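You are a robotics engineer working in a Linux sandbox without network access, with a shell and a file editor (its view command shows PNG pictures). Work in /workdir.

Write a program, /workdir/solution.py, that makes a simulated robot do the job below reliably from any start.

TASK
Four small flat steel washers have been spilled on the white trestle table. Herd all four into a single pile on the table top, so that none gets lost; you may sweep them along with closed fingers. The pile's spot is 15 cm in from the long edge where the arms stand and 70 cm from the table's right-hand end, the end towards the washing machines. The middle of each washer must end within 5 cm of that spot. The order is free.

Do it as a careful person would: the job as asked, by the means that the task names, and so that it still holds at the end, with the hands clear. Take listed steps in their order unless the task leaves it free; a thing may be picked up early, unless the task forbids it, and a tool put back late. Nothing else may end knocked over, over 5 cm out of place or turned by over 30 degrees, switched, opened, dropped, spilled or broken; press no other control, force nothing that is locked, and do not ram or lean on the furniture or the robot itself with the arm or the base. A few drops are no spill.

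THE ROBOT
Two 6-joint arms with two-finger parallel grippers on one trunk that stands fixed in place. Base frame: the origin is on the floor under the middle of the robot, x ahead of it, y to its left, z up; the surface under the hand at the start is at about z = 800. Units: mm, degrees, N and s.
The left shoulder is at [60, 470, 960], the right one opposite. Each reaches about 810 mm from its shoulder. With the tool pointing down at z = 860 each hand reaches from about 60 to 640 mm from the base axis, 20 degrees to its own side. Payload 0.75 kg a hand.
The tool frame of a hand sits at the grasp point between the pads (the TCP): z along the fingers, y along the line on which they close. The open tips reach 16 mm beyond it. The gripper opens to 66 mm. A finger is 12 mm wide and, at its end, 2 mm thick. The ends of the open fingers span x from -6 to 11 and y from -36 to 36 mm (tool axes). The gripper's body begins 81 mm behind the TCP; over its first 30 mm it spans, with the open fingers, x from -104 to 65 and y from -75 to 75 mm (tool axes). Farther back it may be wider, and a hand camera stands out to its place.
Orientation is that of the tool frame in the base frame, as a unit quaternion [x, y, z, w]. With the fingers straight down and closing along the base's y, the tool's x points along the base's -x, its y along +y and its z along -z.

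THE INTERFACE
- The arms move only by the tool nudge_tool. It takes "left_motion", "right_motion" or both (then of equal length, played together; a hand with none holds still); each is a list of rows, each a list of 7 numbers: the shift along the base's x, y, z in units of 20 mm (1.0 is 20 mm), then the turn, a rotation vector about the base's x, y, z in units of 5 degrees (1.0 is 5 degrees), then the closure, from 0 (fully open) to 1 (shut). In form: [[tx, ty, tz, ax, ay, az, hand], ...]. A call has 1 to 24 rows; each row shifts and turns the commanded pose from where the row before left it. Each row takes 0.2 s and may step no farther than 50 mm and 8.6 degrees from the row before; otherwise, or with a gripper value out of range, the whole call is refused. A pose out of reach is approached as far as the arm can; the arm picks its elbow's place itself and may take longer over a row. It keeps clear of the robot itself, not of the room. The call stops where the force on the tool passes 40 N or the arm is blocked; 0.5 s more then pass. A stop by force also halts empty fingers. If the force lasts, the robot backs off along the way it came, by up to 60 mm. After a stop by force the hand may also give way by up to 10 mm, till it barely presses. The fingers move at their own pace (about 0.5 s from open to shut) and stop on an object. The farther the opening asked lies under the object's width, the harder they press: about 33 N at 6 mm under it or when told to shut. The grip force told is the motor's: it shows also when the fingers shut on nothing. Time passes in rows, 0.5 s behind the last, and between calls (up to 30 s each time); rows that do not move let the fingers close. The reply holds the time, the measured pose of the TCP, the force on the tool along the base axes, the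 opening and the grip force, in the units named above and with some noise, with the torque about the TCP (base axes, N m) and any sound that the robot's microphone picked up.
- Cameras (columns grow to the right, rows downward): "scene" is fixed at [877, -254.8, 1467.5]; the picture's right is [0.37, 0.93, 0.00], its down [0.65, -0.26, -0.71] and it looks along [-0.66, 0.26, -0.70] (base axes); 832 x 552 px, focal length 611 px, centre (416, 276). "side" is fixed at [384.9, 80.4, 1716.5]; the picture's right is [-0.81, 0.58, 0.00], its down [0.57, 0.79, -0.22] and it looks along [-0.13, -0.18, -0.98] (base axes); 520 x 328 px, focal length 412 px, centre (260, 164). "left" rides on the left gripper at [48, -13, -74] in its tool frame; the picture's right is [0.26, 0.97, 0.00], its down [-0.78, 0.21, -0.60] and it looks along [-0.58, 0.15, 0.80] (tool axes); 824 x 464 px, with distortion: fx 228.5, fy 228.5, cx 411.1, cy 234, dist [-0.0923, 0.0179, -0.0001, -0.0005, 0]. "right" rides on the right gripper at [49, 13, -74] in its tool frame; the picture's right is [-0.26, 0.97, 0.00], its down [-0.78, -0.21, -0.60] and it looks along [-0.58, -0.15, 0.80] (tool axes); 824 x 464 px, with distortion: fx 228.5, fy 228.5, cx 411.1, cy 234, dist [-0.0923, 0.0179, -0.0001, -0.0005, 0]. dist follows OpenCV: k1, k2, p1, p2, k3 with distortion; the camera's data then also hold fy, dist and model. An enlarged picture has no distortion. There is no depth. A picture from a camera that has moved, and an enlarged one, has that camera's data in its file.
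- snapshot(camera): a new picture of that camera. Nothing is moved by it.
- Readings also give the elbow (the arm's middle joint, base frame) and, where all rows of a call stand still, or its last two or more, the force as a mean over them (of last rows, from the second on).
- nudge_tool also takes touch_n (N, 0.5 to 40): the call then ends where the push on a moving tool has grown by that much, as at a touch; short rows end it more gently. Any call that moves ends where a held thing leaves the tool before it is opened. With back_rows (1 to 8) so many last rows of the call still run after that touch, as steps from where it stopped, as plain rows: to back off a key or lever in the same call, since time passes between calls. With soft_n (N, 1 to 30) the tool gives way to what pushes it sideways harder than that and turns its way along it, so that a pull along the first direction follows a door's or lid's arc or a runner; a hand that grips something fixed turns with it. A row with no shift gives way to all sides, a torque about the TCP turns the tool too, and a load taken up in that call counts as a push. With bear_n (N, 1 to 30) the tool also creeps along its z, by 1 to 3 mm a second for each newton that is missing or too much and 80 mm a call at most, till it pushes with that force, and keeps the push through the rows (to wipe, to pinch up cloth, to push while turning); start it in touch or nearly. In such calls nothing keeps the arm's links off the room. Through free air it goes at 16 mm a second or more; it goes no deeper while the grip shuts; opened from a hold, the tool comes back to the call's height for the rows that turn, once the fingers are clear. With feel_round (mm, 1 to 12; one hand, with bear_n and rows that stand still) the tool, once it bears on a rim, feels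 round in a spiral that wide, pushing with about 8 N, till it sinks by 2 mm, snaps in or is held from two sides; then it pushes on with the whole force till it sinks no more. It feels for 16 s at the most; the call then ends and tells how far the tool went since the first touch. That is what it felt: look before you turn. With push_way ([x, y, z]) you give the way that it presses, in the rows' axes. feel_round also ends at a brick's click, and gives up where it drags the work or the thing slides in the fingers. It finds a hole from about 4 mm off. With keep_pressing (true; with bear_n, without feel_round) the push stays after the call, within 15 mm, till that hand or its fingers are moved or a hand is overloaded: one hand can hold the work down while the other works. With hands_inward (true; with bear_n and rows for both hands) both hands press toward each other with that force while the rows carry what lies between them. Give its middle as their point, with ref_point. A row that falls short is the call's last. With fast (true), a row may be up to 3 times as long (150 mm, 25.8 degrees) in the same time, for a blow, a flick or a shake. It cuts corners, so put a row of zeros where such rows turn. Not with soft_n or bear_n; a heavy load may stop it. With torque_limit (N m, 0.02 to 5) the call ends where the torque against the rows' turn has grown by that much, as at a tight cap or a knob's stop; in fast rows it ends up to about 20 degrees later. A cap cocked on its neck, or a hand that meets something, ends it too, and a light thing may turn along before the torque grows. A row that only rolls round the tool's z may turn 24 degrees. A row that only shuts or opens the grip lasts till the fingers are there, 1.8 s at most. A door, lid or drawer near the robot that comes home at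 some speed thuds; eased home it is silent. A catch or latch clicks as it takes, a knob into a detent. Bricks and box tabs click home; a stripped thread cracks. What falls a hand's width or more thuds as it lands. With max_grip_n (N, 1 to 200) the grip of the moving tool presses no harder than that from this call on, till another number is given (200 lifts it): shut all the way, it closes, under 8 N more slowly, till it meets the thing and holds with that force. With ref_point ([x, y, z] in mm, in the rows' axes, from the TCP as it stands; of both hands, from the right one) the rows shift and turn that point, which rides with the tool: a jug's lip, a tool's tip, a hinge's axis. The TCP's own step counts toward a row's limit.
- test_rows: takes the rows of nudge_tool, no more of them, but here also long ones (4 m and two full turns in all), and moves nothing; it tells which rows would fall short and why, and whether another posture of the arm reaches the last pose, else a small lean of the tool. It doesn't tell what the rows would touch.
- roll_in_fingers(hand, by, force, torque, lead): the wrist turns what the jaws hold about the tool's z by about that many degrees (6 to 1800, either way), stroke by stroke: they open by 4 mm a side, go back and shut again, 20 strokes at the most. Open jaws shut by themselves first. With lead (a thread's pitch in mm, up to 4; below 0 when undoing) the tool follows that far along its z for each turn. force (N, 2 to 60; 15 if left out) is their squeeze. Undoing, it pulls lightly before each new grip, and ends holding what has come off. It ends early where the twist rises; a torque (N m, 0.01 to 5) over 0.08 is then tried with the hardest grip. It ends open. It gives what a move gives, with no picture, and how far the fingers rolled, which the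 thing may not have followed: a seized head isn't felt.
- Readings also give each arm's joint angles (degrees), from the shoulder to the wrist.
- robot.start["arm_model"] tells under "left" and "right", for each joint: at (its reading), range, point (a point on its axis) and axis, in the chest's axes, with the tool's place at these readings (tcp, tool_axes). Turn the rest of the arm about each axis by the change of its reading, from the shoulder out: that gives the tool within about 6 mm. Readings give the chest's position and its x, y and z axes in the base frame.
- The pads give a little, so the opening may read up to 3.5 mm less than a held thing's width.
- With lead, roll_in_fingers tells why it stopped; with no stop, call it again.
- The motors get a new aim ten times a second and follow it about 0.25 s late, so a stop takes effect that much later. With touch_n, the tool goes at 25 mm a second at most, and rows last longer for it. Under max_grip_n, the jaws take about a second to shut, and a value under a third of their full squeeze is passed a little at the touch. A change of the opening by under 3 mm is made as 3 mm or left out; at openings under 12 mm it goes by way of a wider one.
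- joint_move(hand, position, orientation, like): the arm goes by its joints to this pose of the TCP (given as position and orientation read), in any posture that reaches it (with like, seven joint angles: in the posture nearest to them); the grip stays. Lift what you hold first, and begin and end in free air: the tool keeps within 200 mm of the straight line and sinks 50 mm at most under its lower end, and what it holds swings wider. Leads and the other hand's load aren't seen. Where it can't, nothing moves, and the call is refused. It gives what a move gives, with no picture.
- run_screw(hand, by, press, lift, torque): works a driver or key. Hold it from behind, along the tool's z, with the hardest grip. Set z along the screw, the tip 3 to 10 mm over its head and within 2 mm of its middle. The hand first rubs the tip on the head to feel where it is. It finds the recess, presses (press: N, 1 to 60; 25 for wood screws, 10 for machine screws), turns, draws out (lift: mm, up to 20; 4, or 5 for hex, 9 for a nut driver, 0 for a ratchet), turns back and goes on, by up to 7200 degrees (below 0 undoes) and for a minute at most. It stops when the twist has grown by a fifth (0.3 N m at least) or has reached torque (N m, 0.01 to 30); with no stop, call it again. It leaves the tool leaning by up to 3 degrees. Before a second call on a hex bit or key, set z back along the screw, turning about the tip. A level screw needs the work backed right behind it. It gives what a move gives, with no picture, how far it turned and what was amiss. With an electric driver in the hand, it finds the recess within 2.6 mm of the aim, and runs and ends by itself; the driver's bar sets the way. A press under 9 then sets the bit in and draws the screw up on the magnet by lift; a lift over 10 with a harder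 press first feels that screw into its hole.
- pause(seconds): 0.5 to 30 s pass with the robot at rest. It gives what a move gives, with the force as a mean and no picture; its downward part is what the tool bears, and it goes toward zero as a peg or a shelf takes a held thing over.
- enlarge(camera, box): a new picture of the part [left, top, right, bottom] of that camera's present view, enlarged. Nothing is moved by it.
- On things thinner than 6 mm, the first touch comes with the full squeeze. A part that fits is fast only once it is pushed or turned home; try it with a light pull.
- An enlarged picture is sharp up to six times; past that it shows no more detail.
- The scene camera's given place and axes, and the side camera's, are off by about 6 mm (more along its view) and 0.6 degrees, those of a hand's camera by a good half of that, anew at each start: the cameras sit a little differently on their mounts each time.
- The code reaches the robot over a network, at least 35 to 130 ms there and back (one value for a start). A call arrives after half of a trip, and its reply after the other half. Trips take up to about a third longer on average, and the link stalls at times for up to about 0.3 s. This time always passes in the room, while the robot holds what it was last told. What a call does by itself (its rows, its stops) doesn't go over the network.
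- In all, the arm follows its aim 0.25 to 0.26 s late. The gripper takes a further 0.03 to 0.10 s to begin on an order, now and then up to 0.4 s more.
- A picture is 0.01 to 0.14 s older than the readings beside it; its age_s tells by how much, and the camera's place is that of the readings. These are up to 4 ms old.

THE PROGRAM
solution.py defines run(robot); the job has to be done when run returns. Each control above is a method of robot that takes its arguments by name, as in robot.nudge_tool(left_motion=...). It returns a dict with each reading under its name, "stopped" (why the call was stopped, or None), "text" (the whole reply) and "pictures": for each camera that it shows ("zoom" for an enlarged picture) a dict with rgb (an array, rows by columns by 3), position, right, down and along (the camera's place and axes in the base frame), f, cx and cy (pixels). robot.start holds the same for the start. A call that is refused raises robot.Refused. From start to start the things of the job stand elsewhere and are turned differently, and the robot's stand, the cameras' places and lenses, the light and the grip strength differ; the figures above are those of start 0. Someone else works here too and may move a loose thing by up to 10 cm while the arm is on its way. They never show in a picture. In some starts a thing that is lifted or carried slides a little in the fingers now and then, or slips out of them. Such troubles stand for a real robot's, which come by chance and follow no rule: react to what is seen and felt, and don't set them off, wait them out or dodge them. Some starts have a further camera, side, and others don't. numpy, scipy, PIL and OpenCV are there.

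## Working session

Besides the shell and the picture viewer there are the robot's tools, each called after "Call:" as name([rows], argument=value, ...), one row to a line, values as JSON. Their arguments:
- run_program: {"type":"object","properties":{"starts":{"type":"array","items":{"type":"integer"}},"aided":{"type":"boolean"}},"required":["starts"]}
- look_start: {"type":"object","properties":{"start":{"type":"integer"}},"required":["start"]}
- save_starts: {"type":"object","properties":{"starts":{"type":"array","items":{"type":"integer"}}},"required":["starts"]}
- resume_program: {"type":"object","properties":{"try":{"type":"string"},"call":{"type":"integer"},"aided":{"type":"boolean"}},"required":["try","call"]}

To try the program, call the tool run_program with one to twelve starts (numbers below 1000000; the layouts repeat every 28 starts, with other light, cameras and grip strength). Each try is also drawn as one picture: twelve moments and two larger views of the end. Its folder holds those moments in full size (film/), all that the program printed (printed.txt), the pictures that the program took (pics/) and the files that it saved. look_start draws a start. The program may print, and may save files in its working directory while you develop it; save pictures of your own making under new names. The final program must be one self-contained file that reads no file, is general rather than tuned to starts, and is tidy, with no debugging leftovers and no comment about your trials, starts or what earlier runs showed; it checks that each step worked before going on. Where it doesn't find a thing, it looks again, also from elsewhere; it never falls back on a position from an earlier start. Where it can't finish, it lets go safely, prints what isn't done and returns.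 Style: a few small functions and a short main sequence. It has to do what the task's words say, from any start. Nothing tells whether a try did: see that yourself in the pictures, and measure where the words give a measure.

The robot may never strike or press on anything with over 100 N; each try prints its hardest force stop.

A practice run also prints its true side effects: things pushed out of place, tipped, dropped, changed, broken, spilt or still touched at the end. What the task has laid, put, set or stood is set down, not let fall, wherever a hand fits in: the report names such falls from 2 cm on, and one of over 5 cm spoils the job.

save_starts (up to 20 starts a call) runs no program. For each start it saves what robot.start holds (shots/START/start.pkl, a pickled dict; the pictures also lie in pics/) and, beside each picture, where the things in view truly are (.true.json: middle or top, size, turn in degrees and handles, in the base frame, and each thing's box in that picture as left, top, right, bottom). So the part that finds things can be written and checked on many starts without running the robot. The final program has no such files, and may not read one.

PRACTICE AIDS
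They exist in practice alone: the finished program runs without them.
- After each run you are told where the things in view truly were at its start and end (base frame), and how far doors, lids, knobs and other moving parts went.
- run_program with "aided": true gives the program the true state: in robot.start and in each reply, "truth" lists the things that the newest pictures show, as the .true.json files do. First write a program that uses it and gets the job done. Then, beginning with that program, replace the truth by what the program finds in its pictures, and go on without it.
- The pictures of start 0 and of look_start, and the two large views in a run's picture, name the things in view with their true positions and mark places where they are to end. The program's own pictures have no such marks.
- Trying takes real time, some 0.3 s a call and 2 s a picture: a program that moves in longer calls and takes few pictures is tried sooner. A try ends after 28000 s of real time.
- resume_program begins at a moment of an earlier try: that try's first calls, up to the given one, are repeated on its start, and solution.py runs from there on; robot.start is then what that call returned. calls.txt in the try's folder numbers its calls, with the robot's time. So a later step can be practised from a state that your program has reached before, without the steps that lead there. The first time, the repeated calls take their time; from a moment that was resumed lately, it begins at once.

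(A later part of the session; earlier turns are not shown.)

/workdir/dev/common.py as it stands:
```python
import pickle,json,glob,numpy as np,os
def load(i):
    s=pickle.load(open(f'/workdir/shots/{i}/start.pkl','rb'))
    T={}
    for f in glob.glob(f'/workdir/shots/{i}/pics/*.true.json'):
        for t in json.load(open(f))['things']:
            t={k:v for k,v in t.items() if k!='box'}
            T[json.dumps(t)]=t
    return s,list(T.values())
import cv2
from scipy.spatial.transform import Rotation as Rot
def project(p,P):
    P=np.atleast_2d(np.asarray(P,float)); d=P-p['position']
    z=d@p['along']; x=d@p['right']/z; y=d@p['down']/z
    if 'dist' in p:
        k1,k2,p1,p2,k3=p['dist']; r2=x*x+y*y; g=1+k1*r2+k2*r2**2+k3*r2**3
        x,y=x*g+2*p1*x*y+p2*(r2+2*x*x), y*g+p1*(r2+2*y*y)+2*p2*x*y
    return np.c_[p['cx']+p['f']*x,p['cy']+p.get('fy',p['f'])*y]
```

```bash
cd /workdir; df -h . | tail -1; cat > dev/e2.py <<'E'
import numpy as np, cv2, pickle
from scipy.spatial.transform import Rotation as Rot, Slerp
np.set_printoptions(precision=1,suppress=True,linewidth=200)
DOWN=Rot.from_quat([0,1,0,0]); TIP=np.array([0,0,17.]); TOP=800; HIGH=1020
SHOULDER={'left':np.array([60,470.]),'right':np.array([60,-470.])}
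PARK={'left':(300,330),'right':(300,-330)}
LOG=[]
def unit(v): return v/max(np.linalg.norm(v),1e-9)
def turn(lean):
    s=np.linalg.norm(lean)
    return Rot.from_rotvec(unit(np.array([-lean[1],lean[0],0.]))*np.arcsin(s))*DOWN
class Arm:
    def __init__(s,robot,side): s.robot,s.side,s.r=robot,side,robot.start
    @property
    def rot(s): return Rot.from_quat(s.r[s.side+'_orientation'])
    @property
    def tip(s): return s.r[s.side+'_position']+s.rot.apply(TIP)
    def play(s,rows,**kw):
        for i in range(0,len(rows),24):
            s.r=s.robot.nudge_tool(**{s.side+'_motion':[[float(v) for v in r]+[1.0] for r in rows[i:i+24]]},**kw)
            if s.r['stopped']: print('STOP',s.r['stopped']); return False
        return True
    def move(s,tip,lean=(0,0),step=35,hold=1,**kw):
        R0,R1,p0=s.rot,turn(np.array(lean,float)),s.tip
        rv=(R1*R0.inv()).as_rotvec(degrees=True)
        n=int(max(1,np.ceil(np.linalg.norm(tip-p0)/step),np.ceil(np.linalg.norm(rv)/5)))
        tcp=[p0+(tip-p0)*k/n-(Rot.from_rotvec(rv*k/n,degrees=True)*R0).apply(TIP) for k in range(n+1)]
        rows=[[*(d/20),*(rv/n/5)] for d in np.diff(tcp,axis=0)]+[[0]*6]*hold
        ok=s.play(rows,**kw)
        print(f'  {s.side} move',np.array(tip,float),np.round(np.array(lean)*100),'err',s.tip-tip,'rot',(s.rot*R1.inv()).as_rotvec(degrees=True),'F',s.r[s.side+'_ft_force'])
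        return ok
    def travel(s,xy,lean=(0,0)):
        if s.tip[2]<HIGH-30: s.move(np.r_[s.tip[:2],HIGH],reach_lean(s.side,s.tip[:2]),hold=0)
        s.move(np.r_[xy,HIGH],lean)
def reach_lean(side,xy,lean=(0,0)):
    lean=np.array(lean,float); out=xy+217*lean-SHOULDER[side]
    return lean-unit(out)*max(0,np.linalg.norm(out)-570)/217
def snap(robot,cam,label):
    r=robot.snapshot(camera=cam); p=dict(r['pictures'][cam])
    W=[(*t['centre'],t['size'][0],t['tilt']) for t in r['truth'] if 'washer' in t['name']]
    p['png']=cv2.imencode('.png',p.pop('rgb'))[1]
    LOG.append(dict(label=label,cam=cam,pic=p,W=W,table=TABLE,read={k:v for k,v in r.items() if k not in('pictures','text')}))
    return W
def run(robot):
    global TABLE
    rng=np.random.default_rng(int(abs(robot.start['left_position'][0])*10))
    TABLE=[t for t in robot.start['truth'] if 'top' in t][0]['top']
    edge,end=TABLE[0]-400,TABLE[1]-725; spot=np.array([edge+150,end+700.])
    radio=np.array([edge+78,end+220.])
    def lean_at(side,xy):
        d=xy-np.clip(xy,radio-[60,130],radio+[60,130]); n=np.linalg.norm(d)
        return reach_lean(side,xy,unit(d)*np.clip((115-n)/120,0,0.6))
    A={h:Arm(robot,h) for h in SHOULDER}; L,R=A['left'],A['right']
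    for a in A.values(): a.play([[0]*6]*3); a.travel(PARK[a.side])
    for c in robot.start['pictures']: snap(robot,c,'park')
    R.travel((440,-700)); snap(robot,'right','endhigh')
    y=end+rng.uniform(-15,15)
    R.travel((440,y)); snap(robot,'right','endhigh2'); R.move(np.array([440,y,870.])); snap(robot,'right','endlow')
    R.travel((480,-200)); snap(robot,'right','survey')
    R.travel((300,spot[1]-20)); snap(robot,'right','edgehigh')
    R.move(np.array([edge+50+rng.uniform(-10,10),spot[1]-20,870.])); snap(robot,'right','edgelow')
    R.travel(PARK['right'])
    L.travel((480,150)); snap(robot,'left','survey')
    L.travel((280,120)); W=snap(robot,'left','survey')
    L.travel(PARK['left'])
    W0=[w for w in W]
    slots=[unit(np.array(v,float)) for v in [(1,1),(1,-1),(-1,-1),(-1,1)]]
    act=None
    for k in range(7):
        W=snap(robot,'scene','between'); print('W',np.array(W)[:,:2].tolist())
        stray=sorted([w for w in W if np.linalg.norm(w[:2]-spot)>35],key=lambda w:np.linalg.norm(w[:2]-spot))
        if not stray: break
        w=stray[0]; p=np.array(w[:2])
        side=min(SHOULDER,key=lambda h:max(np.linalg.norm(p-SHOULDER[h]),np.linalg.norm(spot-SHOULDER[h])))
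        a=A[side]
        if act and act is not a: act.travel(PARK[act.side])
        act=a; lean=lean_at(side,p); n=np.r_[rng.normal(0,7,2),0]
        a.travel(p,lean); a.move(np.r_[p,TOP+80]+n,lean); snap(robot,side,'hover80')
        a.move(np.r_[p,TOP+25]+n/3,lean); W=snap(robot,side,'hover25')
        p=min((np.array(v[:2]) for v in W),key=lambda v:np.linalg.norm(v-p))
        a.move(np.r_[p,TOP+3],lean,step=6,hold=0)
        for i in range(2):
            a.play([[0]*6]*8,bear_n=5,push_way=[0,0,-1]); print('   bear',a.tip,a.r[side+'_mean force'])
        snap(robot,side,'down')
        free=[s for s in slots if all(np.linalg.norm(v[:2]-spot-s*20)>14 for v in W)]
        s=max(free or slots,key=lambda s:s@(p-spot))
        a0=np.arctan2(*(p-spot)[::-1]); da=(np.arctan2(s[1],s[0])-a0+np.pi)%(2*np.pi)-np.pi
        way=[spot+65*np.array([np.cos(t),np.sin(t)]) for t in a0+np.linspace(0,da,2+int(abs(da)>1))]+[spot+s*(w[3]/2+6)]
        off=a.tip[:2]-p
        for q in way+way[-1:]:
            a.move(np.r_[q+off,a.tip[2]],lean_at(side,q),step=10,bear_n=5,push_way=[0,0,-1])
        W=snap(robot,side,'dragged'); print('   aim',way[-1],'got',min((np.array(v[:2]) for v in W),key=lambda v:np.linalg.norm(v-way[-1])))
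        lean=lean_at(side,q)
        a.move(np.r_[a.tip[:2],TOP+80],lean); W=snap(robot,side,'after80'); print('   after lift',min((np.array(v[:2]) for v in W),key=lambda v:np.linalg.norm(v-way[-1])))
    act.travel(spot+[20,0],reach_lean(act.side,spot)); snap(robot,act.side,'pile')
    act.travel(PARK[act.side]); W=snap(robot,'scene','end')
    print('RESULT',[round(float(np.linalg.norm(w[:2]-spot))) for w in W])
    pickle.dump(LOG,open('log.pkl','wb'))
E
cp dev/e2.py solution.py
```

```text
/dev/vda        252G  1.8G   80G   3% /
```

Call:
run_program(starts=[0,15], aided=true)

```text
start 0: the program ran to its end; ended at 138 s after 108 calls; force stops 0; side effects: none; picture: runs/006_start0/film.png
truly, at the start (base frame, mm): fender washer middle [289.0, 69.0, 801.0], turned 135.0 degrees; trestle table top [600.0, -75.0, 800.0], turned -90.0 degrees; fender washer middle [360.0, -226.0, 801.0], turned -63.0 degrees; fender washer middle [589.0, -60.0, 801.0], turned -133.0 degrees; fender washer middle [445.0, 106.0, 801.0], turned -36.0 degrees; radio tuning knob middle [333.0, -483.0, 856.0], turned to 0.0 degrees (shut 0.0, open 270.0); magazine catch middle [574.0, -343.0, 830.0], slid to -0.0 (shut 0.0, open 4.0); oak sill middle [501.0, 350.0, 808.0], turned -90.0 degrees; radio volume knob middle [331.0, -529.0, 856.0], turned to 0.0 degrees (shut 0.0, open 270.0); nailer magazine middle [642.0, -343.0, 842.0], slid to 0.1 (shut 0.0, open 70.0); wax tin middle [631.0, 50.0, 814.0], turned -90.0 degrees
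truly, at the end (base frame, mm): fender washer middle [341.0, -90.0, 801.0], turned 136.0 degrees; trestle table top [600.0, -75.0, 800.0], turned -90.0 degrees; fender washer middle [366.0, -115.0, 801.0], turned -64.0 degrees; fender washer middle [336.0, -113.0, 801.0], turned -131.0 degrees; fender washer middle [374.0, -86.0, 801.0], turned -29.0 degrees; radio tuning knob middle [333.0, -483.0, 856.0], turned to 0.0 degrees (shut 0.0, open 270.0); radio volume knob middle [331.0, -529.0, 856.0], turned to 0.0 degrees (shut 0.0, open 270.0); radio middle [278.0, -580.0, 896.0], turned 88.0 degrees; oak sill middle [501.0, 350.0, 808.0], turned -90.0 degrees; magazine catch middle [574.0, -343.0, 830.0], slid to -0.0 (shut 0.0, open 4.0); nailer magazine middle [642.0, -343.0, 842.0], slid to 0.1 (shut 0.0, open 70.0); primed baseboard middle [661.0, 350.0, 808.0], turned -90.0 degrees
truly, parts that move: radio tuning knob turns from 0 (shut) to 270 (open) degrees: 0 at the start, 0 to 0 on the way, 0 at the end; magazine catch slides from 0 (shut) to 4 (open) mm: -0 at the start, -0 to -0 on the way, -0 at the end; radio volume knob turns from 0 (shut) to 270 (open) degrees: 0 at the start, 0 to 0 on the way, 0 at the end; nailer magazine slides from 0 (shut) to 70 (open) mm: 0.1 at the start, 0.1 to 0.1 on the way, 0.1 at the end; nailer trigger slides from 0 (shut) to 6 (open) mm: -0 at the start, -0 to -0 on the way, -0 at the end; compressor fan turns from 0 (shut) to 360 (open) degrees: 0 at the start, 0 to 0 on the way, 0 at the end; nailer nose slides from 0 (shut) to 6 (open) mm: -0 at the start, -0 to -0 on the way, -0 at the end
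 13.14, 9.7]
  left move [378.  -40.8 799.3] [-8. 12.] err [7.2 4.  0.5] rot [-0.2 -0.3  0.2] F [-10.4, 22.3, 9.7]
  left move [396.8 -53.9 799.8] [-13.  20.] err [-6.  -2.7  0.9] rot [0.4 0.3 0.1] F [-11.7, 21.6, 10.8]
  left move [362.8 -87.8 800.7] [-14.  26.] err [5.9 0.3 0.2] rot [-0.4 -0.3  0. ] F [8.2, -10.9, 11.6]
  left move [362.8 -87.8 800.9] [-14.  26.] err [ 5.  -0.4 -0.2] rot [-0.4 -0.6  0.4] F [8.2, -6.7, 8.4]
   aim [362. -88.] got [375. -86.]
  left move [367.8 -88.2 880. ] [-14.  26.] err [-14.9   4.5 -37.9] rot [ 3.5  2.4 -0.5] F [-0.3, 1.5, -7.8]
   after lift [374. -86.]
W [[338.0, -96.0], [365.0, -115.0], [589.0, -60.0], [374.0, -86.0]]
  left move [ 352.9  -83.8 1020. ] [-12.  23.] err [  2.7  -5.6 -70.6] rot [-1.  -0.2 -0.4] F [-2.8, 5.9, 0.9]
  left move [ 300.  330. 1020.] [0 0] err [ 2.6 -2.   3.9] rot [-0.5  0.5  0.2] F [10.7, -8.1, 2.8]
  right move [ 589.  -60. 1020.] [-36. -28.] err [-16.6 -16.7  -3.4] rot [-1.1  0.7  0.1] F [-9.5, -7.2, -2.8]
  right move [590.5 -50.4 880. ] [-36. -28.] err [-0.8 -1.2  5.1] rot [ 0.3 -0.3  0. ] F [5.0, 2.9, 6.4]
  right move [589.5 -56.8 825. ] [-36. -28.] err [-2.6  2.9 -0.1] rot [ 0.2 -0.3  0.1] F [4.2, 3.0, 5.9]
  right move [589. -60. 803.] [-36. -28.] err [0.5 1.8 2.5] rot [ 0.3 -0.2 -0.2] F [3.1, 3.4, 7.2]
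   bear [590.6 -57.7 805.5] [5.35, 5.08, 9.38]
   bear [590.7 -57.7 805.5] [-2.29, -0.78, 9.83]
  right move [415.8 -87.  805.5] [0. 0.] err [10.6 -3.  -2.7] rot [ 0.3 -1.1 -0.3] F [12.8, 7.4, 9.7]
  right move [ 381.5 -155.5  802.8] [0. 0.] err [-8.5  6.2 -0.5] rot [0.  0.5 0.2] F [11.5, 14.5, 9.9]
  right move [ 305.7 -143.7  802.3] [0. 0.] err [ 6.5 -6.2  0.3] rot [-0.5  0.5  0.1] F [13.2, 9.1, 12.0]
  right move [ 337.6 -111.8  802.6] [0. 0.] err [-8.8 -2.2  0.1] rot [-0.7  0.5  0.2] F [-10.1, -14.0, 9.6]
  right move [ 337.6 -111.8  802.7] [0. 0.] err [-3.8  2.1  0.2] rot [0.1 0.2 0. ] F [-4.7, -2.8, 13.1]
   aim [ 335.9 -114.1] got [ 336. -113.]
  right move [ 333.7 -109.8  880. ] [0. 0.] err [ -1.6  -4.8 -24.2] rot [-1.8  1.5 -0.1] F [-0.7, -1.6, -8.5]
   after lift [ 336. -113.]
W [[341.0, -90.0], [366.0, -115.0], [336.0, -113.0], [374.0, -86.0]]
  right move [ 332.2 -114.5 1020. ] [0. 0.] err [ 6.4  5.8 -0.7] rot [-0.2  0.  -0.2] F [-0.4, -0.7, -7.8]
  right move [ 370. -100. 1020.] [0. 0.] err [-3.1 -1.2 17.4] rot [ 1.6 -1.3 -0.1] F [-14.0, -16.5, -10.6]
  right move [ 300. -330. 1020.] [0 0] err [ 4.2  3.1 -0.9] rot [0.2 0.6 0.1] F [10.2, 8.0, 3.2]
RESULT [13, 22, 19, 28]

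start 15: the program ran to its end; ended at 136 s after 109 calls; force stops 0; side effects: none; picture: runs/006_start15/film.png
truly, at the start (base frame, mm): fender washer middle [269.0, 28.0, 801.0], turned 42.0 degrees; trestle table top [600.0, -25.0, 800.0], turned -90.0 degrees; fender washer middle [305.0, -362.0, 801.0], turned -137.0 degrees; fender washer middle [465.0, 6.0, 801.0], turned -105.0 degrees; fender washer middle [335.0, 138.0, 801.0], turned 145.0 degrees; radio tuning knob middle [333.0, -433.0, 856.0], turned to 0.0 degrees (shut 0.0, open 270.0); magazine catch middle [574.0, -293.0, 830.0], slid to -0.0 (shut 0.0, open 4.0); radio volume knob middle [331.0, -479.0, 856.0], turned to 0.0 degrees (shut 0.0, open 270.0); nailer magazine middle [642.0, -293.0, 842.0], slid to 0.1 (shut 0.0, open 70.0); radio middle [278.0, -530.0, 896.0], turned 88.0 degrees; wax tin middle [600.0, 55.0, 814.0], turned -90.0 degrees; brad nailer middle [680.0, -365.0, 830.0], turned -90.0 degrees; nailer trigger middle [700.0, -378.0, 830.0], slid to -0.0 (shut 0.0, open 6.0); oak sill middle [470.0, 355.0, 808.0], turned -90.0 degrees; nailer nose middle [750.0, -269.0, 830.0], slid to -0.0 (shut 0.0, open 6.0); door casing piece middle [715.0, -57.0, 807.0], turned -86.0 degrees
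truly, at the end (base frame, mm): fender washer middle [339.0, -41.0, 801.0], turned 42.0 degrees; trestle table top [600.0, -25.0, 800.0], turned -90.0 degrees; fender washer middle [362.0, -73.0, 801.0], turned -137.0 degrees; fender washer middle [368.0, -37.0, 801.0], turned -104.0 degrees; fender washer middle [338.0, -63.0, 801.0], turned 132.0 degrees; radio tuning knob middle [333.0, -433.0, 856.0], turned to 0.0 degrees (shut 0.0, open 270.0); radio volume knob middle [331.0, -479.0, 856.0], turned to 0.0 degrees (shut 0.0, open 270.0); radio middle [278.0, -530.0, 896.0], turned 88.0 degrees; oak sill middle [470.0, 355.0, 808.0], turned -90.0 degrees; magazine catch middle [574.0, -293.0, 830.0], slid to -0.0 (shut 0.0, open 4.0); nailer magazine middle [642.0, -293.0, 842.0], slid to 0.1 (shut 0.0, open 70.0); primed baseboard middle [630.0, 355.0, 808.0], turned -90.0 degrees; brad nailer middle [680.0, -365.0, 830.0], turned -90.0 degrees
truly, parts that move: radio tuning knob turns from 0 (shut) to 270 (open) degrees: 0 at the start, 0 to 0 on the way, 0 at the end; magazine catch slides from 0 (shut) to 4 (open) mm: -0 at the start, -0 to -0 on the way, -0 at the end; radio volume knob turns from 0 (shut) to 270 (open) degrees: 0 at the start, 0 to 0 on the way, 0 at the end; nailer magazine slides from 0 (shut) to 70 (open) mm: 0.1 at the start, 0.1 to 0.1 on the way, 0.1 at the end; nailer trigger slides from 0 (shut) to 6 (open) mm: -0 at the start, -0 to -0 on the way, -0 at the end; nailer nose slides from 0 (shut) to 6 (open) mm: -0 at the start, -0 to -0 on the way, -0 at the end; compressor fan turns from 0 (shut) to 360 (open) degrees: 0 at the start, 0 to 0 on the way, 0 at the end
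, -2.63, 10.44]
  left move [344.6  13.4 801.4] [0. 0.] err [ 4.2  5.3 -0.2] rot [ 0.  -0.1  0.1] F [-10.9, 21.0, 9.2]
  left move [288.8 -28.9 801.2] [0. 0.] err [ 5.7 -1.2  0.3] rot [-0.1 -0.8  0.2] F [-5.8, 22.0, 9.0]
  left move [303.8 -97.4 801.5] [-8. 20.] err [-5.6 -0.3  1.7] rot [ 0.7  0.5 -0.3] F [-8.9, 23.8, 9.7]
  left move [337.7 -63.4 803.2] [-6. 12.] err [-15.3 -13.5  -0.2] rot [-1.6  0.6 -0.9] F [3.7, -19.2, 10.4]
  left move [337.7 -63.4 803. ] [-6. 12.] err [ 0.2 -1.1 -0.2] rot [-0.3 -0.2 -0.1] F [5.3, -22.8, 10.5]
   aim [338. -62.] got [339. -64.]
  left move [338.  -64.5 880. ] [-6. 12.] err [  8.   14.8 -30.4] rot [3.8 1.  0.6] F [-6.7, 11.0, -6.0]
   after lift [339. -63.]
W [[339.0, -42.0], [305.0, -362.0], [368.0, -37.0], [339.0, -63.0]]
  left move [ 345.9  -49.7 1020. ] [-5.  9.] err [  0.8  -2.1 -75.2] rot [ 0.1 -0.7  0.4] F [-8.8, 13.1, -1.7]
  left move [ 300.  330. 1020.] [0 0] err [ 4.  -5.   5.3] rot [-0.7  0.8  0.3] F [12.2, -8.6, 3.6]
  right move [ 305. -362. 1020.] [ 0. 60.] err [-3.8 -3.   2.6] rot [ 0.5 -0.4  0.5] F [-8.5, -10.0, -6.0]
  right move [ 290.1 -359.7  880. ] [ 0. 60.] err [3.3 1.3 2.9] rot [ 0.4 -0.2  0.1] F [2.3, 2.5, 7.4]
  right move [ 300.  -361.2  825. ] [ 0. 60.] err [-0.7  0.1 -0.3] rot [-0.1 -0.2  0.2] F [3.5, 3.8, 6.7]
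  right move [ 305. -362.  803.] [ 0. 60.] err [-4.2 -1.   0.6] rot [-0.6  0.4  0.2] F [-5.6, -3.2, 4.8]
   bear [ 301.8 -362.8  795.6] [-4.33, -1.7, 9.19]
   bear [ 301.9 -362.8  795.6] [-4.72, -1.67, 11.27]
  right move [ 337.6 -115.2  795.6] [0. 0.] err [ 3.5 -6.   5.8] rot [-0.2  0.3 -0.6] F [-9.1, -14.5, 9.9]
  right move [392.9 -96.8 801.4] [0. 0.] err [-5.5  7.7  0.2] rot [ 0.3  0.1 -0.1] F [-16.0, -14.5, 8.3]
  right move [363.2 -67.1 801.6] [0. 0.] err [10.1 -6.8  0. ] rot [ 0.  -0.7  0.2] F [-8.6, -17.2, 8.6]
  right move [363.2 -67.1 801.6] [0. 0.] err [ 1.8  0.3 -0. ] rot [ 0.3 -0.5 -0.1] F [-4.4, -12.6, 9.3]
   aim [366.3 -66.3] got [363. -73.]
  right move [364.9 -66.8 880. ] [0. 0.] err [-11.8  -0.4 -28.6] rot [-2.6  2.5  0.2] F [-3.1, -3.1, -8.4]
   after lift [362. -73.]
W [[339.0, -41.0], [362.0, -73.0], [368.0, -37.0], [338.0, -63.0]]
  right move [ 353.2  -67.2 1020. ] [0. 0.] err [6.7 4.1 4.4] rot [ 0.9 -0.1  0.1] F [-7.2, -10.7, -9.9]
  right move [ 370.  -50. 1020.] [0. 0.] err [ 1.   0.6 12.6] rot [ 0.9 -0.8  0.1] F [-15.6, -22.0, -11.9]
  right move [ 300. -330. 1020.] [0 0] err [-2.5  4.7  1.8] rot [ 0.   0.5 -0.2] F [9.9, 8.2, 5.5]
RESULT [14, 26, 22, 18]
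```

```bash
cd /workdir; ls runs/006_start0; head -24 runs/006_start0/printed.txt | cut -c1-170; cat >> dev/common.py <<'E'
def loadlog(d):
    L=pickle.load(open(f'{d}/log.pkl','rb'))
    for e in L: e['pic']['rgb']=cv2.imdecode(e['pic']['png'],1)
    return L
def montage(ims,cols,path='/workdir/dev/m.png',scale=1,labels=None):
    ims=[cv2.resize(i,None,fx=scale,fy=scale,interpolation=cv2.INTER_AREA if scale<1 else cv2.INTER_LINEAR) for i in ims]
    ims=[np.dstack([i]*3) if i.ndim==2 else i for i in ims]
    h=max(i.shape[0] for i in ims); w=max(i.shape[1] for i in ims)
    M=np.zeros((h*((len(ims)+cols-1)//cols),w*cols,3),np.uint8)
    for k,i in enumerate(ims):
        y,x=(k//cols)*h,(k%cols)*w; M[y:y+i.shape[0],x:x+i.shape[1]]=np.clip(i,0,255)
        if labels: cv2.putText(M,str(labels[k]),(x+2,y+12),0,0.42,(255,0,0),1)
    cv2.imwrite(path,M[...,::-1])
E
python3 - <<'E'
import sys; sys.path.insert(0,'/workdir/dev')
from common import *
L=loadlog('/workdir/runs/006_start0')
E=[e for e in L if e['label'] in('endhigh2','endlow','edgehigh','edgelow','pile')]+[e for e in L if e['label']=='hover25'][-1:]
montage([e['pic']['rgb'] for e in E],2,scale=0.9,labels=[e['label'] for e in E])
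E
```

```text
calls.txt
film
film.png
log.pkl
pics
printed.txt
solution.py
  left move [ 300.  330. 1020.] [0 0] err [-1.7 -0.1  0.8] rot [0.  0.8 0.2] F [11.9, -7.8, 5.0]
  right move [ 300. -330. 1020.] [0 0] err [-0.1  0.5  0.3] rot [-0.1  0.9  0. ] F [11.1, 7.9, 4.8]
  right move [ 440. -700. 1020.] [0 0] err [-2.4  1.1  1.4] rot [ 1.3 -0.6 -0.1] F [-14.6, 9.7, -7.7]
  right move [ 440.  -793.5 1020. ] [0 0] err [ 1.7 -0.7  0.1] rot [ 0.7 -0.5  0.3] F [-16.6, 14.7, -8.2]
  right move [ 440.  -793.5  870. ] [0 0] err [-0.9 -1.6  4.3] rot [-0.6 -0.1 -0.3] F [2.2, -3.1, 5.5]
  right move [ 439.1 -795.1 1020. ] [0. 0.] err [  0.5   0.1 -20.7] rot [ 1.   1.6 -0.1] F [-4.6, 4.6, -9.0]
  right move [ 480. -200. 1020.] [0 0] err [-0.9 -0.1 15.2] rot [-1.6 -1.3  0.7] F [-21.0, -14.1, -11.7]
  right move [ 300. -120. 1020.] [0 0] err [ 4.9  1.4 -7.9] rot [-1.8  0.2 -0.1] F [12.1, 15.7, 5.3]
  right move [ 253. -120.  870.] [0 0] err [-2.5 -2.7 12.1] rot [ 1.3 -0.6 -0.3] F [3.3, 5.2, 4.4]
  right move [ 250.5 -122.7 1020. ] [0. 0.] err [ -1.5   0.1 -16.5] rot [-1.4  0.6  0. ] F [0.8, -1.2, -8.3]
  right move [ 300. -330. 1020.] [0 0] err [ 2.2  3.6 13.8] rot [ 1.6  0.1 -0.1] F [10.2, 7.6, 4.0]
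  left move [ 480.  150. 1020.] [0 0] err [0.  1.5 1.6] rot [-0.5 -0.3 -0.3] F [-22.7, 17.6, -11.9]
  left move [ 280.  120. 1020.] [0 0] err [ 3.  -3.1 -9.4] rot [1.4 0.5 0.2] F [10.6, -17.3, 5.5]
  left move [ 300.  330. 1020.] [0 0] err [-0.1  0.8  8.6] rot [-1.1 -0.5  0. ] F [10.8, -7.1, 2.6]
W [[289.0, 69.0], [360.0, -226.0], [589.0, -60.0], [445.0, 106.0]]
  right move [ 360. -226. 1020.] [0. 0.] err [-3.9 -3.8  2.2] rot [ 0.5 -0.5  0.1] F [-10.7, -9.8, -7.1]
  right move [ 355.8 -219.7  880. ] [0. 0.] err [2.4 0.8 4. ] rot [ 0.1 -0.5  0.2] F [1.6, 1.7, 6.2]
  right move [ 358.6 -223.9  825. ] [0. 0.] err [-0.9  1.  -0.9] rot [-0.1  0.   0.1] F [0.2, 0.5, 4.6]
  right move [ 360. -226.  803.] [0. 0.] err [0.5 0.4 0.6] rot [-0.2  0.   0.1] F [2.1, 4.0, 6.3]
   bear [ 360.9 -225.2  802.1] [1.58, 2.68, 10.71]
   bear [ 360.9 -225.3  802.1] [2.21, 3.11, 11.07]
  right move [ 356.1 -164.1  802.1] [0. 0.] err [ 2.  -6.8  0.3] rot [-0.2 -0.2 -0.5] F [-8.9, -13.4, 9.3]
  right move [ 396.9 -145.3  802.4] [0. 0.] err [-5.2  5.3 -0.1] rot [0.3 0.5 0.2] F [-14.2, -11.9, 9.6]
  right move [ 367.2 -115.6  802.3] [0. 0.] err [ 7.6 -5.   0.4] rot [-0.2 -0.5 -0.3] F [-6.2, -12.4, 7.8]
```

View /workdir/dev/m.png

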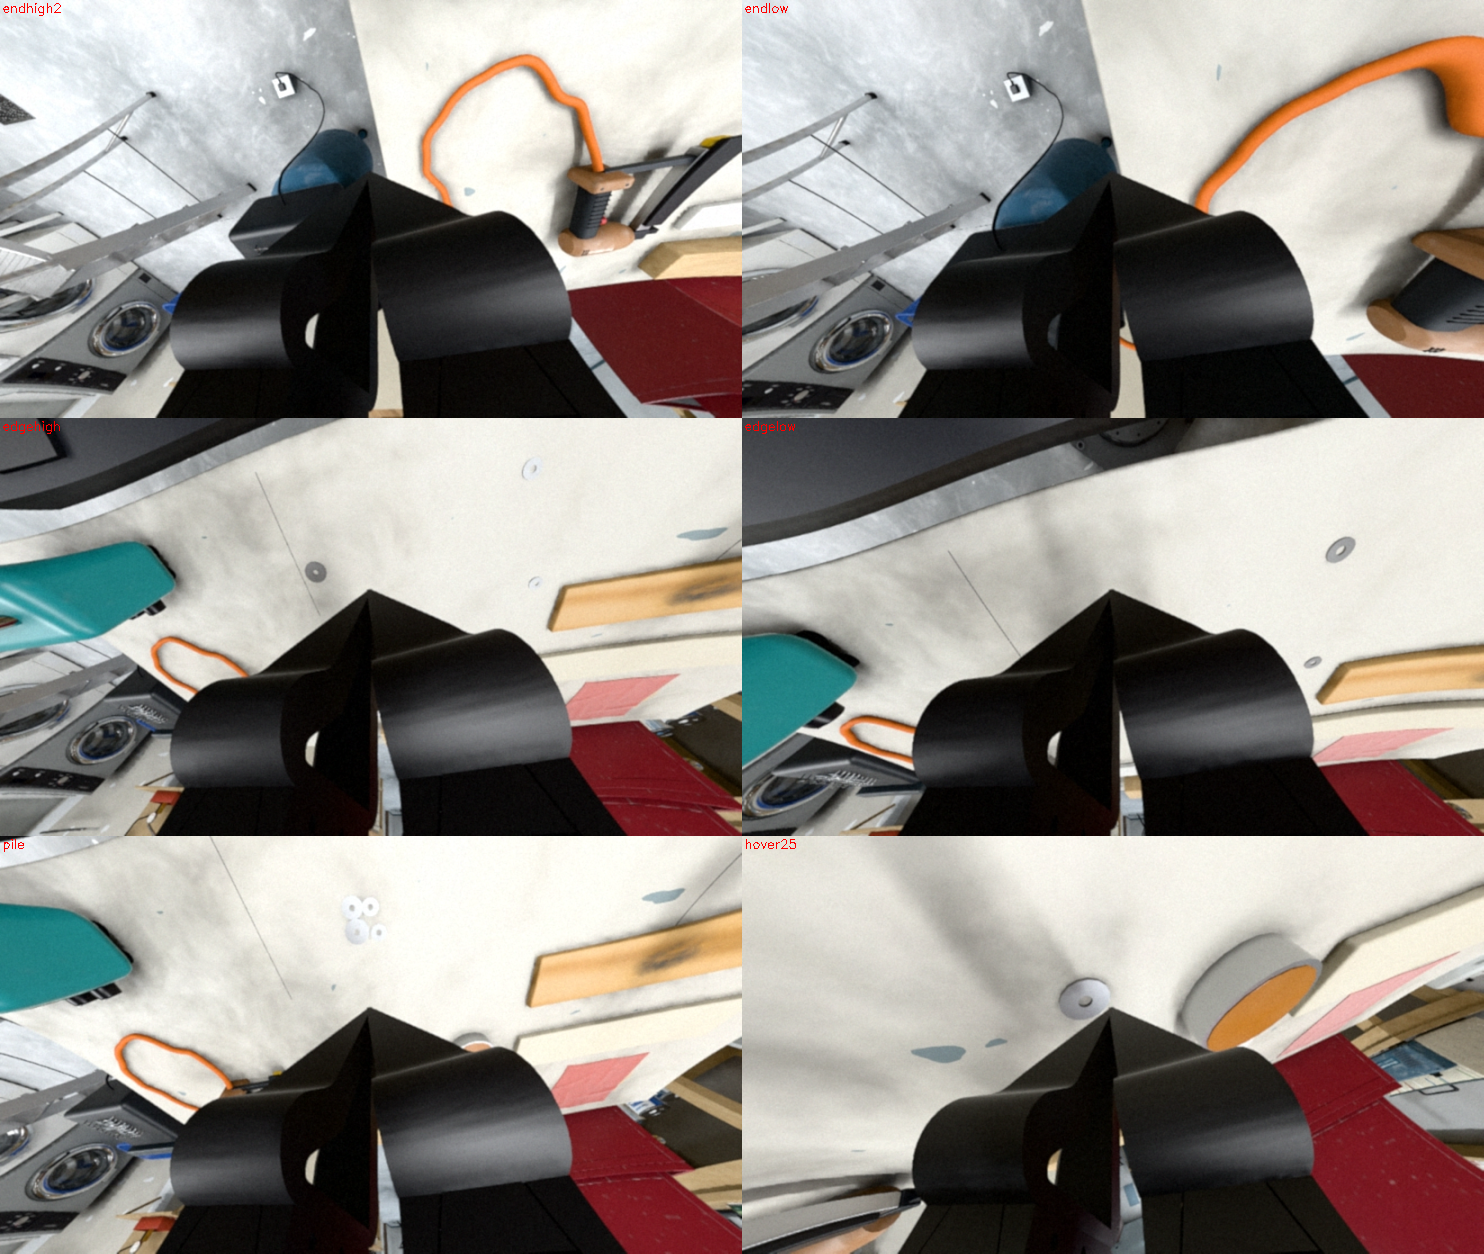

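View /workdir/runs/006_start15/film.png

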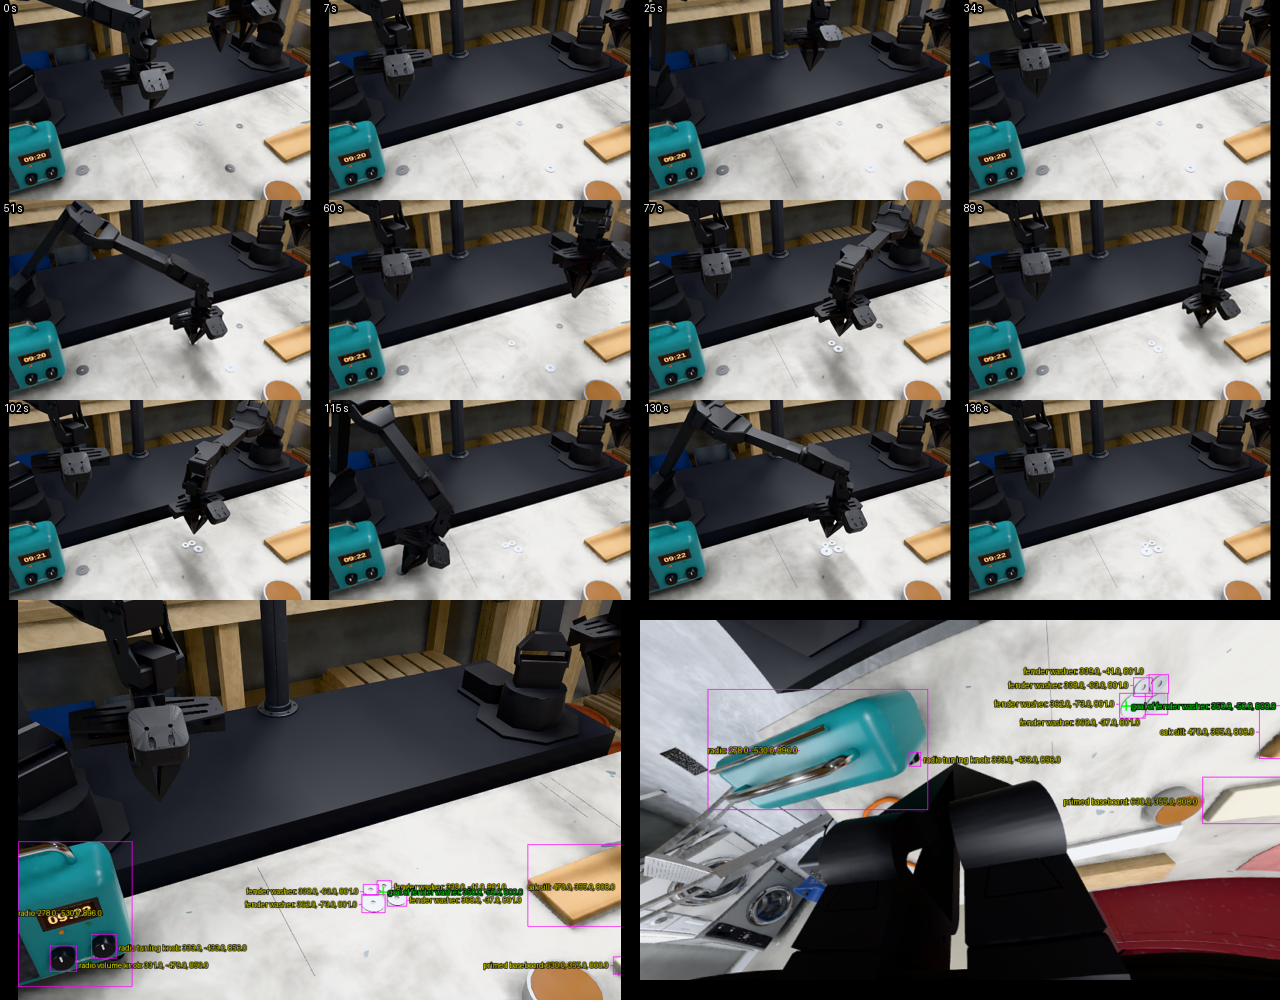

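```bash
cd /workdir; python3 - <<'E'
s=open('dev/e2.py').read()
s=s.replace("LOG=[]","LOG=[]; OUT=open('out.txt','w'); say=print\ndef print(*a): say(*a,file=OUT,flush=True)")
s=s.replace("""def reach_lean(side,xy,lean=(0,0)):
    lean=np.array(lean,float); out=xy+217*lean-SHOULDER[side]
    return lean-unit(out)*max(0,np.linalg.norm(out)-570)/217""","""def reach_lean(side,xy,lean=(0,0),z=TOP):
    lean=np.array(lean,float)
    for _ in range(40):
        out=xy+217*lean-SHOULDER[side]; up=z+217*np.sqrt(1-lean@lean)-960
        if np.hypot(np.linalg.norm(out),up)<580 or lean@lean>0.5: break
        lean=lean-unit(out)*0.02
    return lean""")
s=s.replace("reach_lean(s.side,s.tip[:2]),hold=0)","reach_lean(s.side,s.tip[:2],z=HIGH),hold=0)")
s=s.replace("s.move(np.r_[xy,HIGH],lean)","s.move(np.r_[xy,HIGH],reach_lean(s.side,np.array(xy),lean,HIGH))")
s=s.replace("""    R.travel((440,-700)); snap(robot,'right','endhigh')
    y=end+rng.uniform(-15,15)
    R.travel((440,y)); snap(robot,'right','endhigh2'); R.move(np.array([440,y,870.])); snap(robot,'right','endlow')
    R.travel((480,-200)); snap(robot,'right','survey')
    R.travel((300,spot[1]-20)); snap(robot,'right','edgehigh')
    R.move(np.array([edge+50+rng.uniform(-10,10),spot[1]-20,870.])); snap(robot,'right','edgelow')
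""","""    R.travel((240,-100)); snap(robot,'right','edgehigh')
    R.move(np.array([edge+50+rng.uniform(-10,10),-100,850.])); snap(robot,'right','edgelow')
    R.travel((480,-200)); snap(robot,'right','survey')
    R.travel((edge+240,-740)); snap(robot,'right','endhigh')
    y=end+rng.uniform(-15,15)
    R.move(np.array([edge+240,y,860.])); snap(robot,'right','endlow')
""")
s=s.replace("L.travel((280,120))","L.travel((240,120))")
s=s.replace("""[spot+s*(w[3]/2+6)]""","""[spot+s*(w[3]/2+26),spot+s*(w[3]/2+6)]""").replace("for q in way+way[-1:]:","for q in way:")
s=s.replace("a.move(np.r_[a.tip[:2],TOP+80],lean); W","a.move(np.r_[a.tip[:2],TOP+100],reach_lean(side,q,z=TOP+100)); W")
s=s.replace("print('RESULT'","say('MOVED',[(e['label'],np.array(e['W'])[:,:2].tolist()) for d,e in zip(LOG,LOG[1:]) if e['label'] not in('dragged','after80') and len(d['W'])==len(e['W']) and max(min(np.hypot(a[0]-b[0],a[1]-b[1]) for a in d['W']) for b in e['W'])>8]); say('RESULT'")
open('dev/e2.py','w').write(s)
E
cp dev/e2.py solution.py
```

```text
(no output)
```

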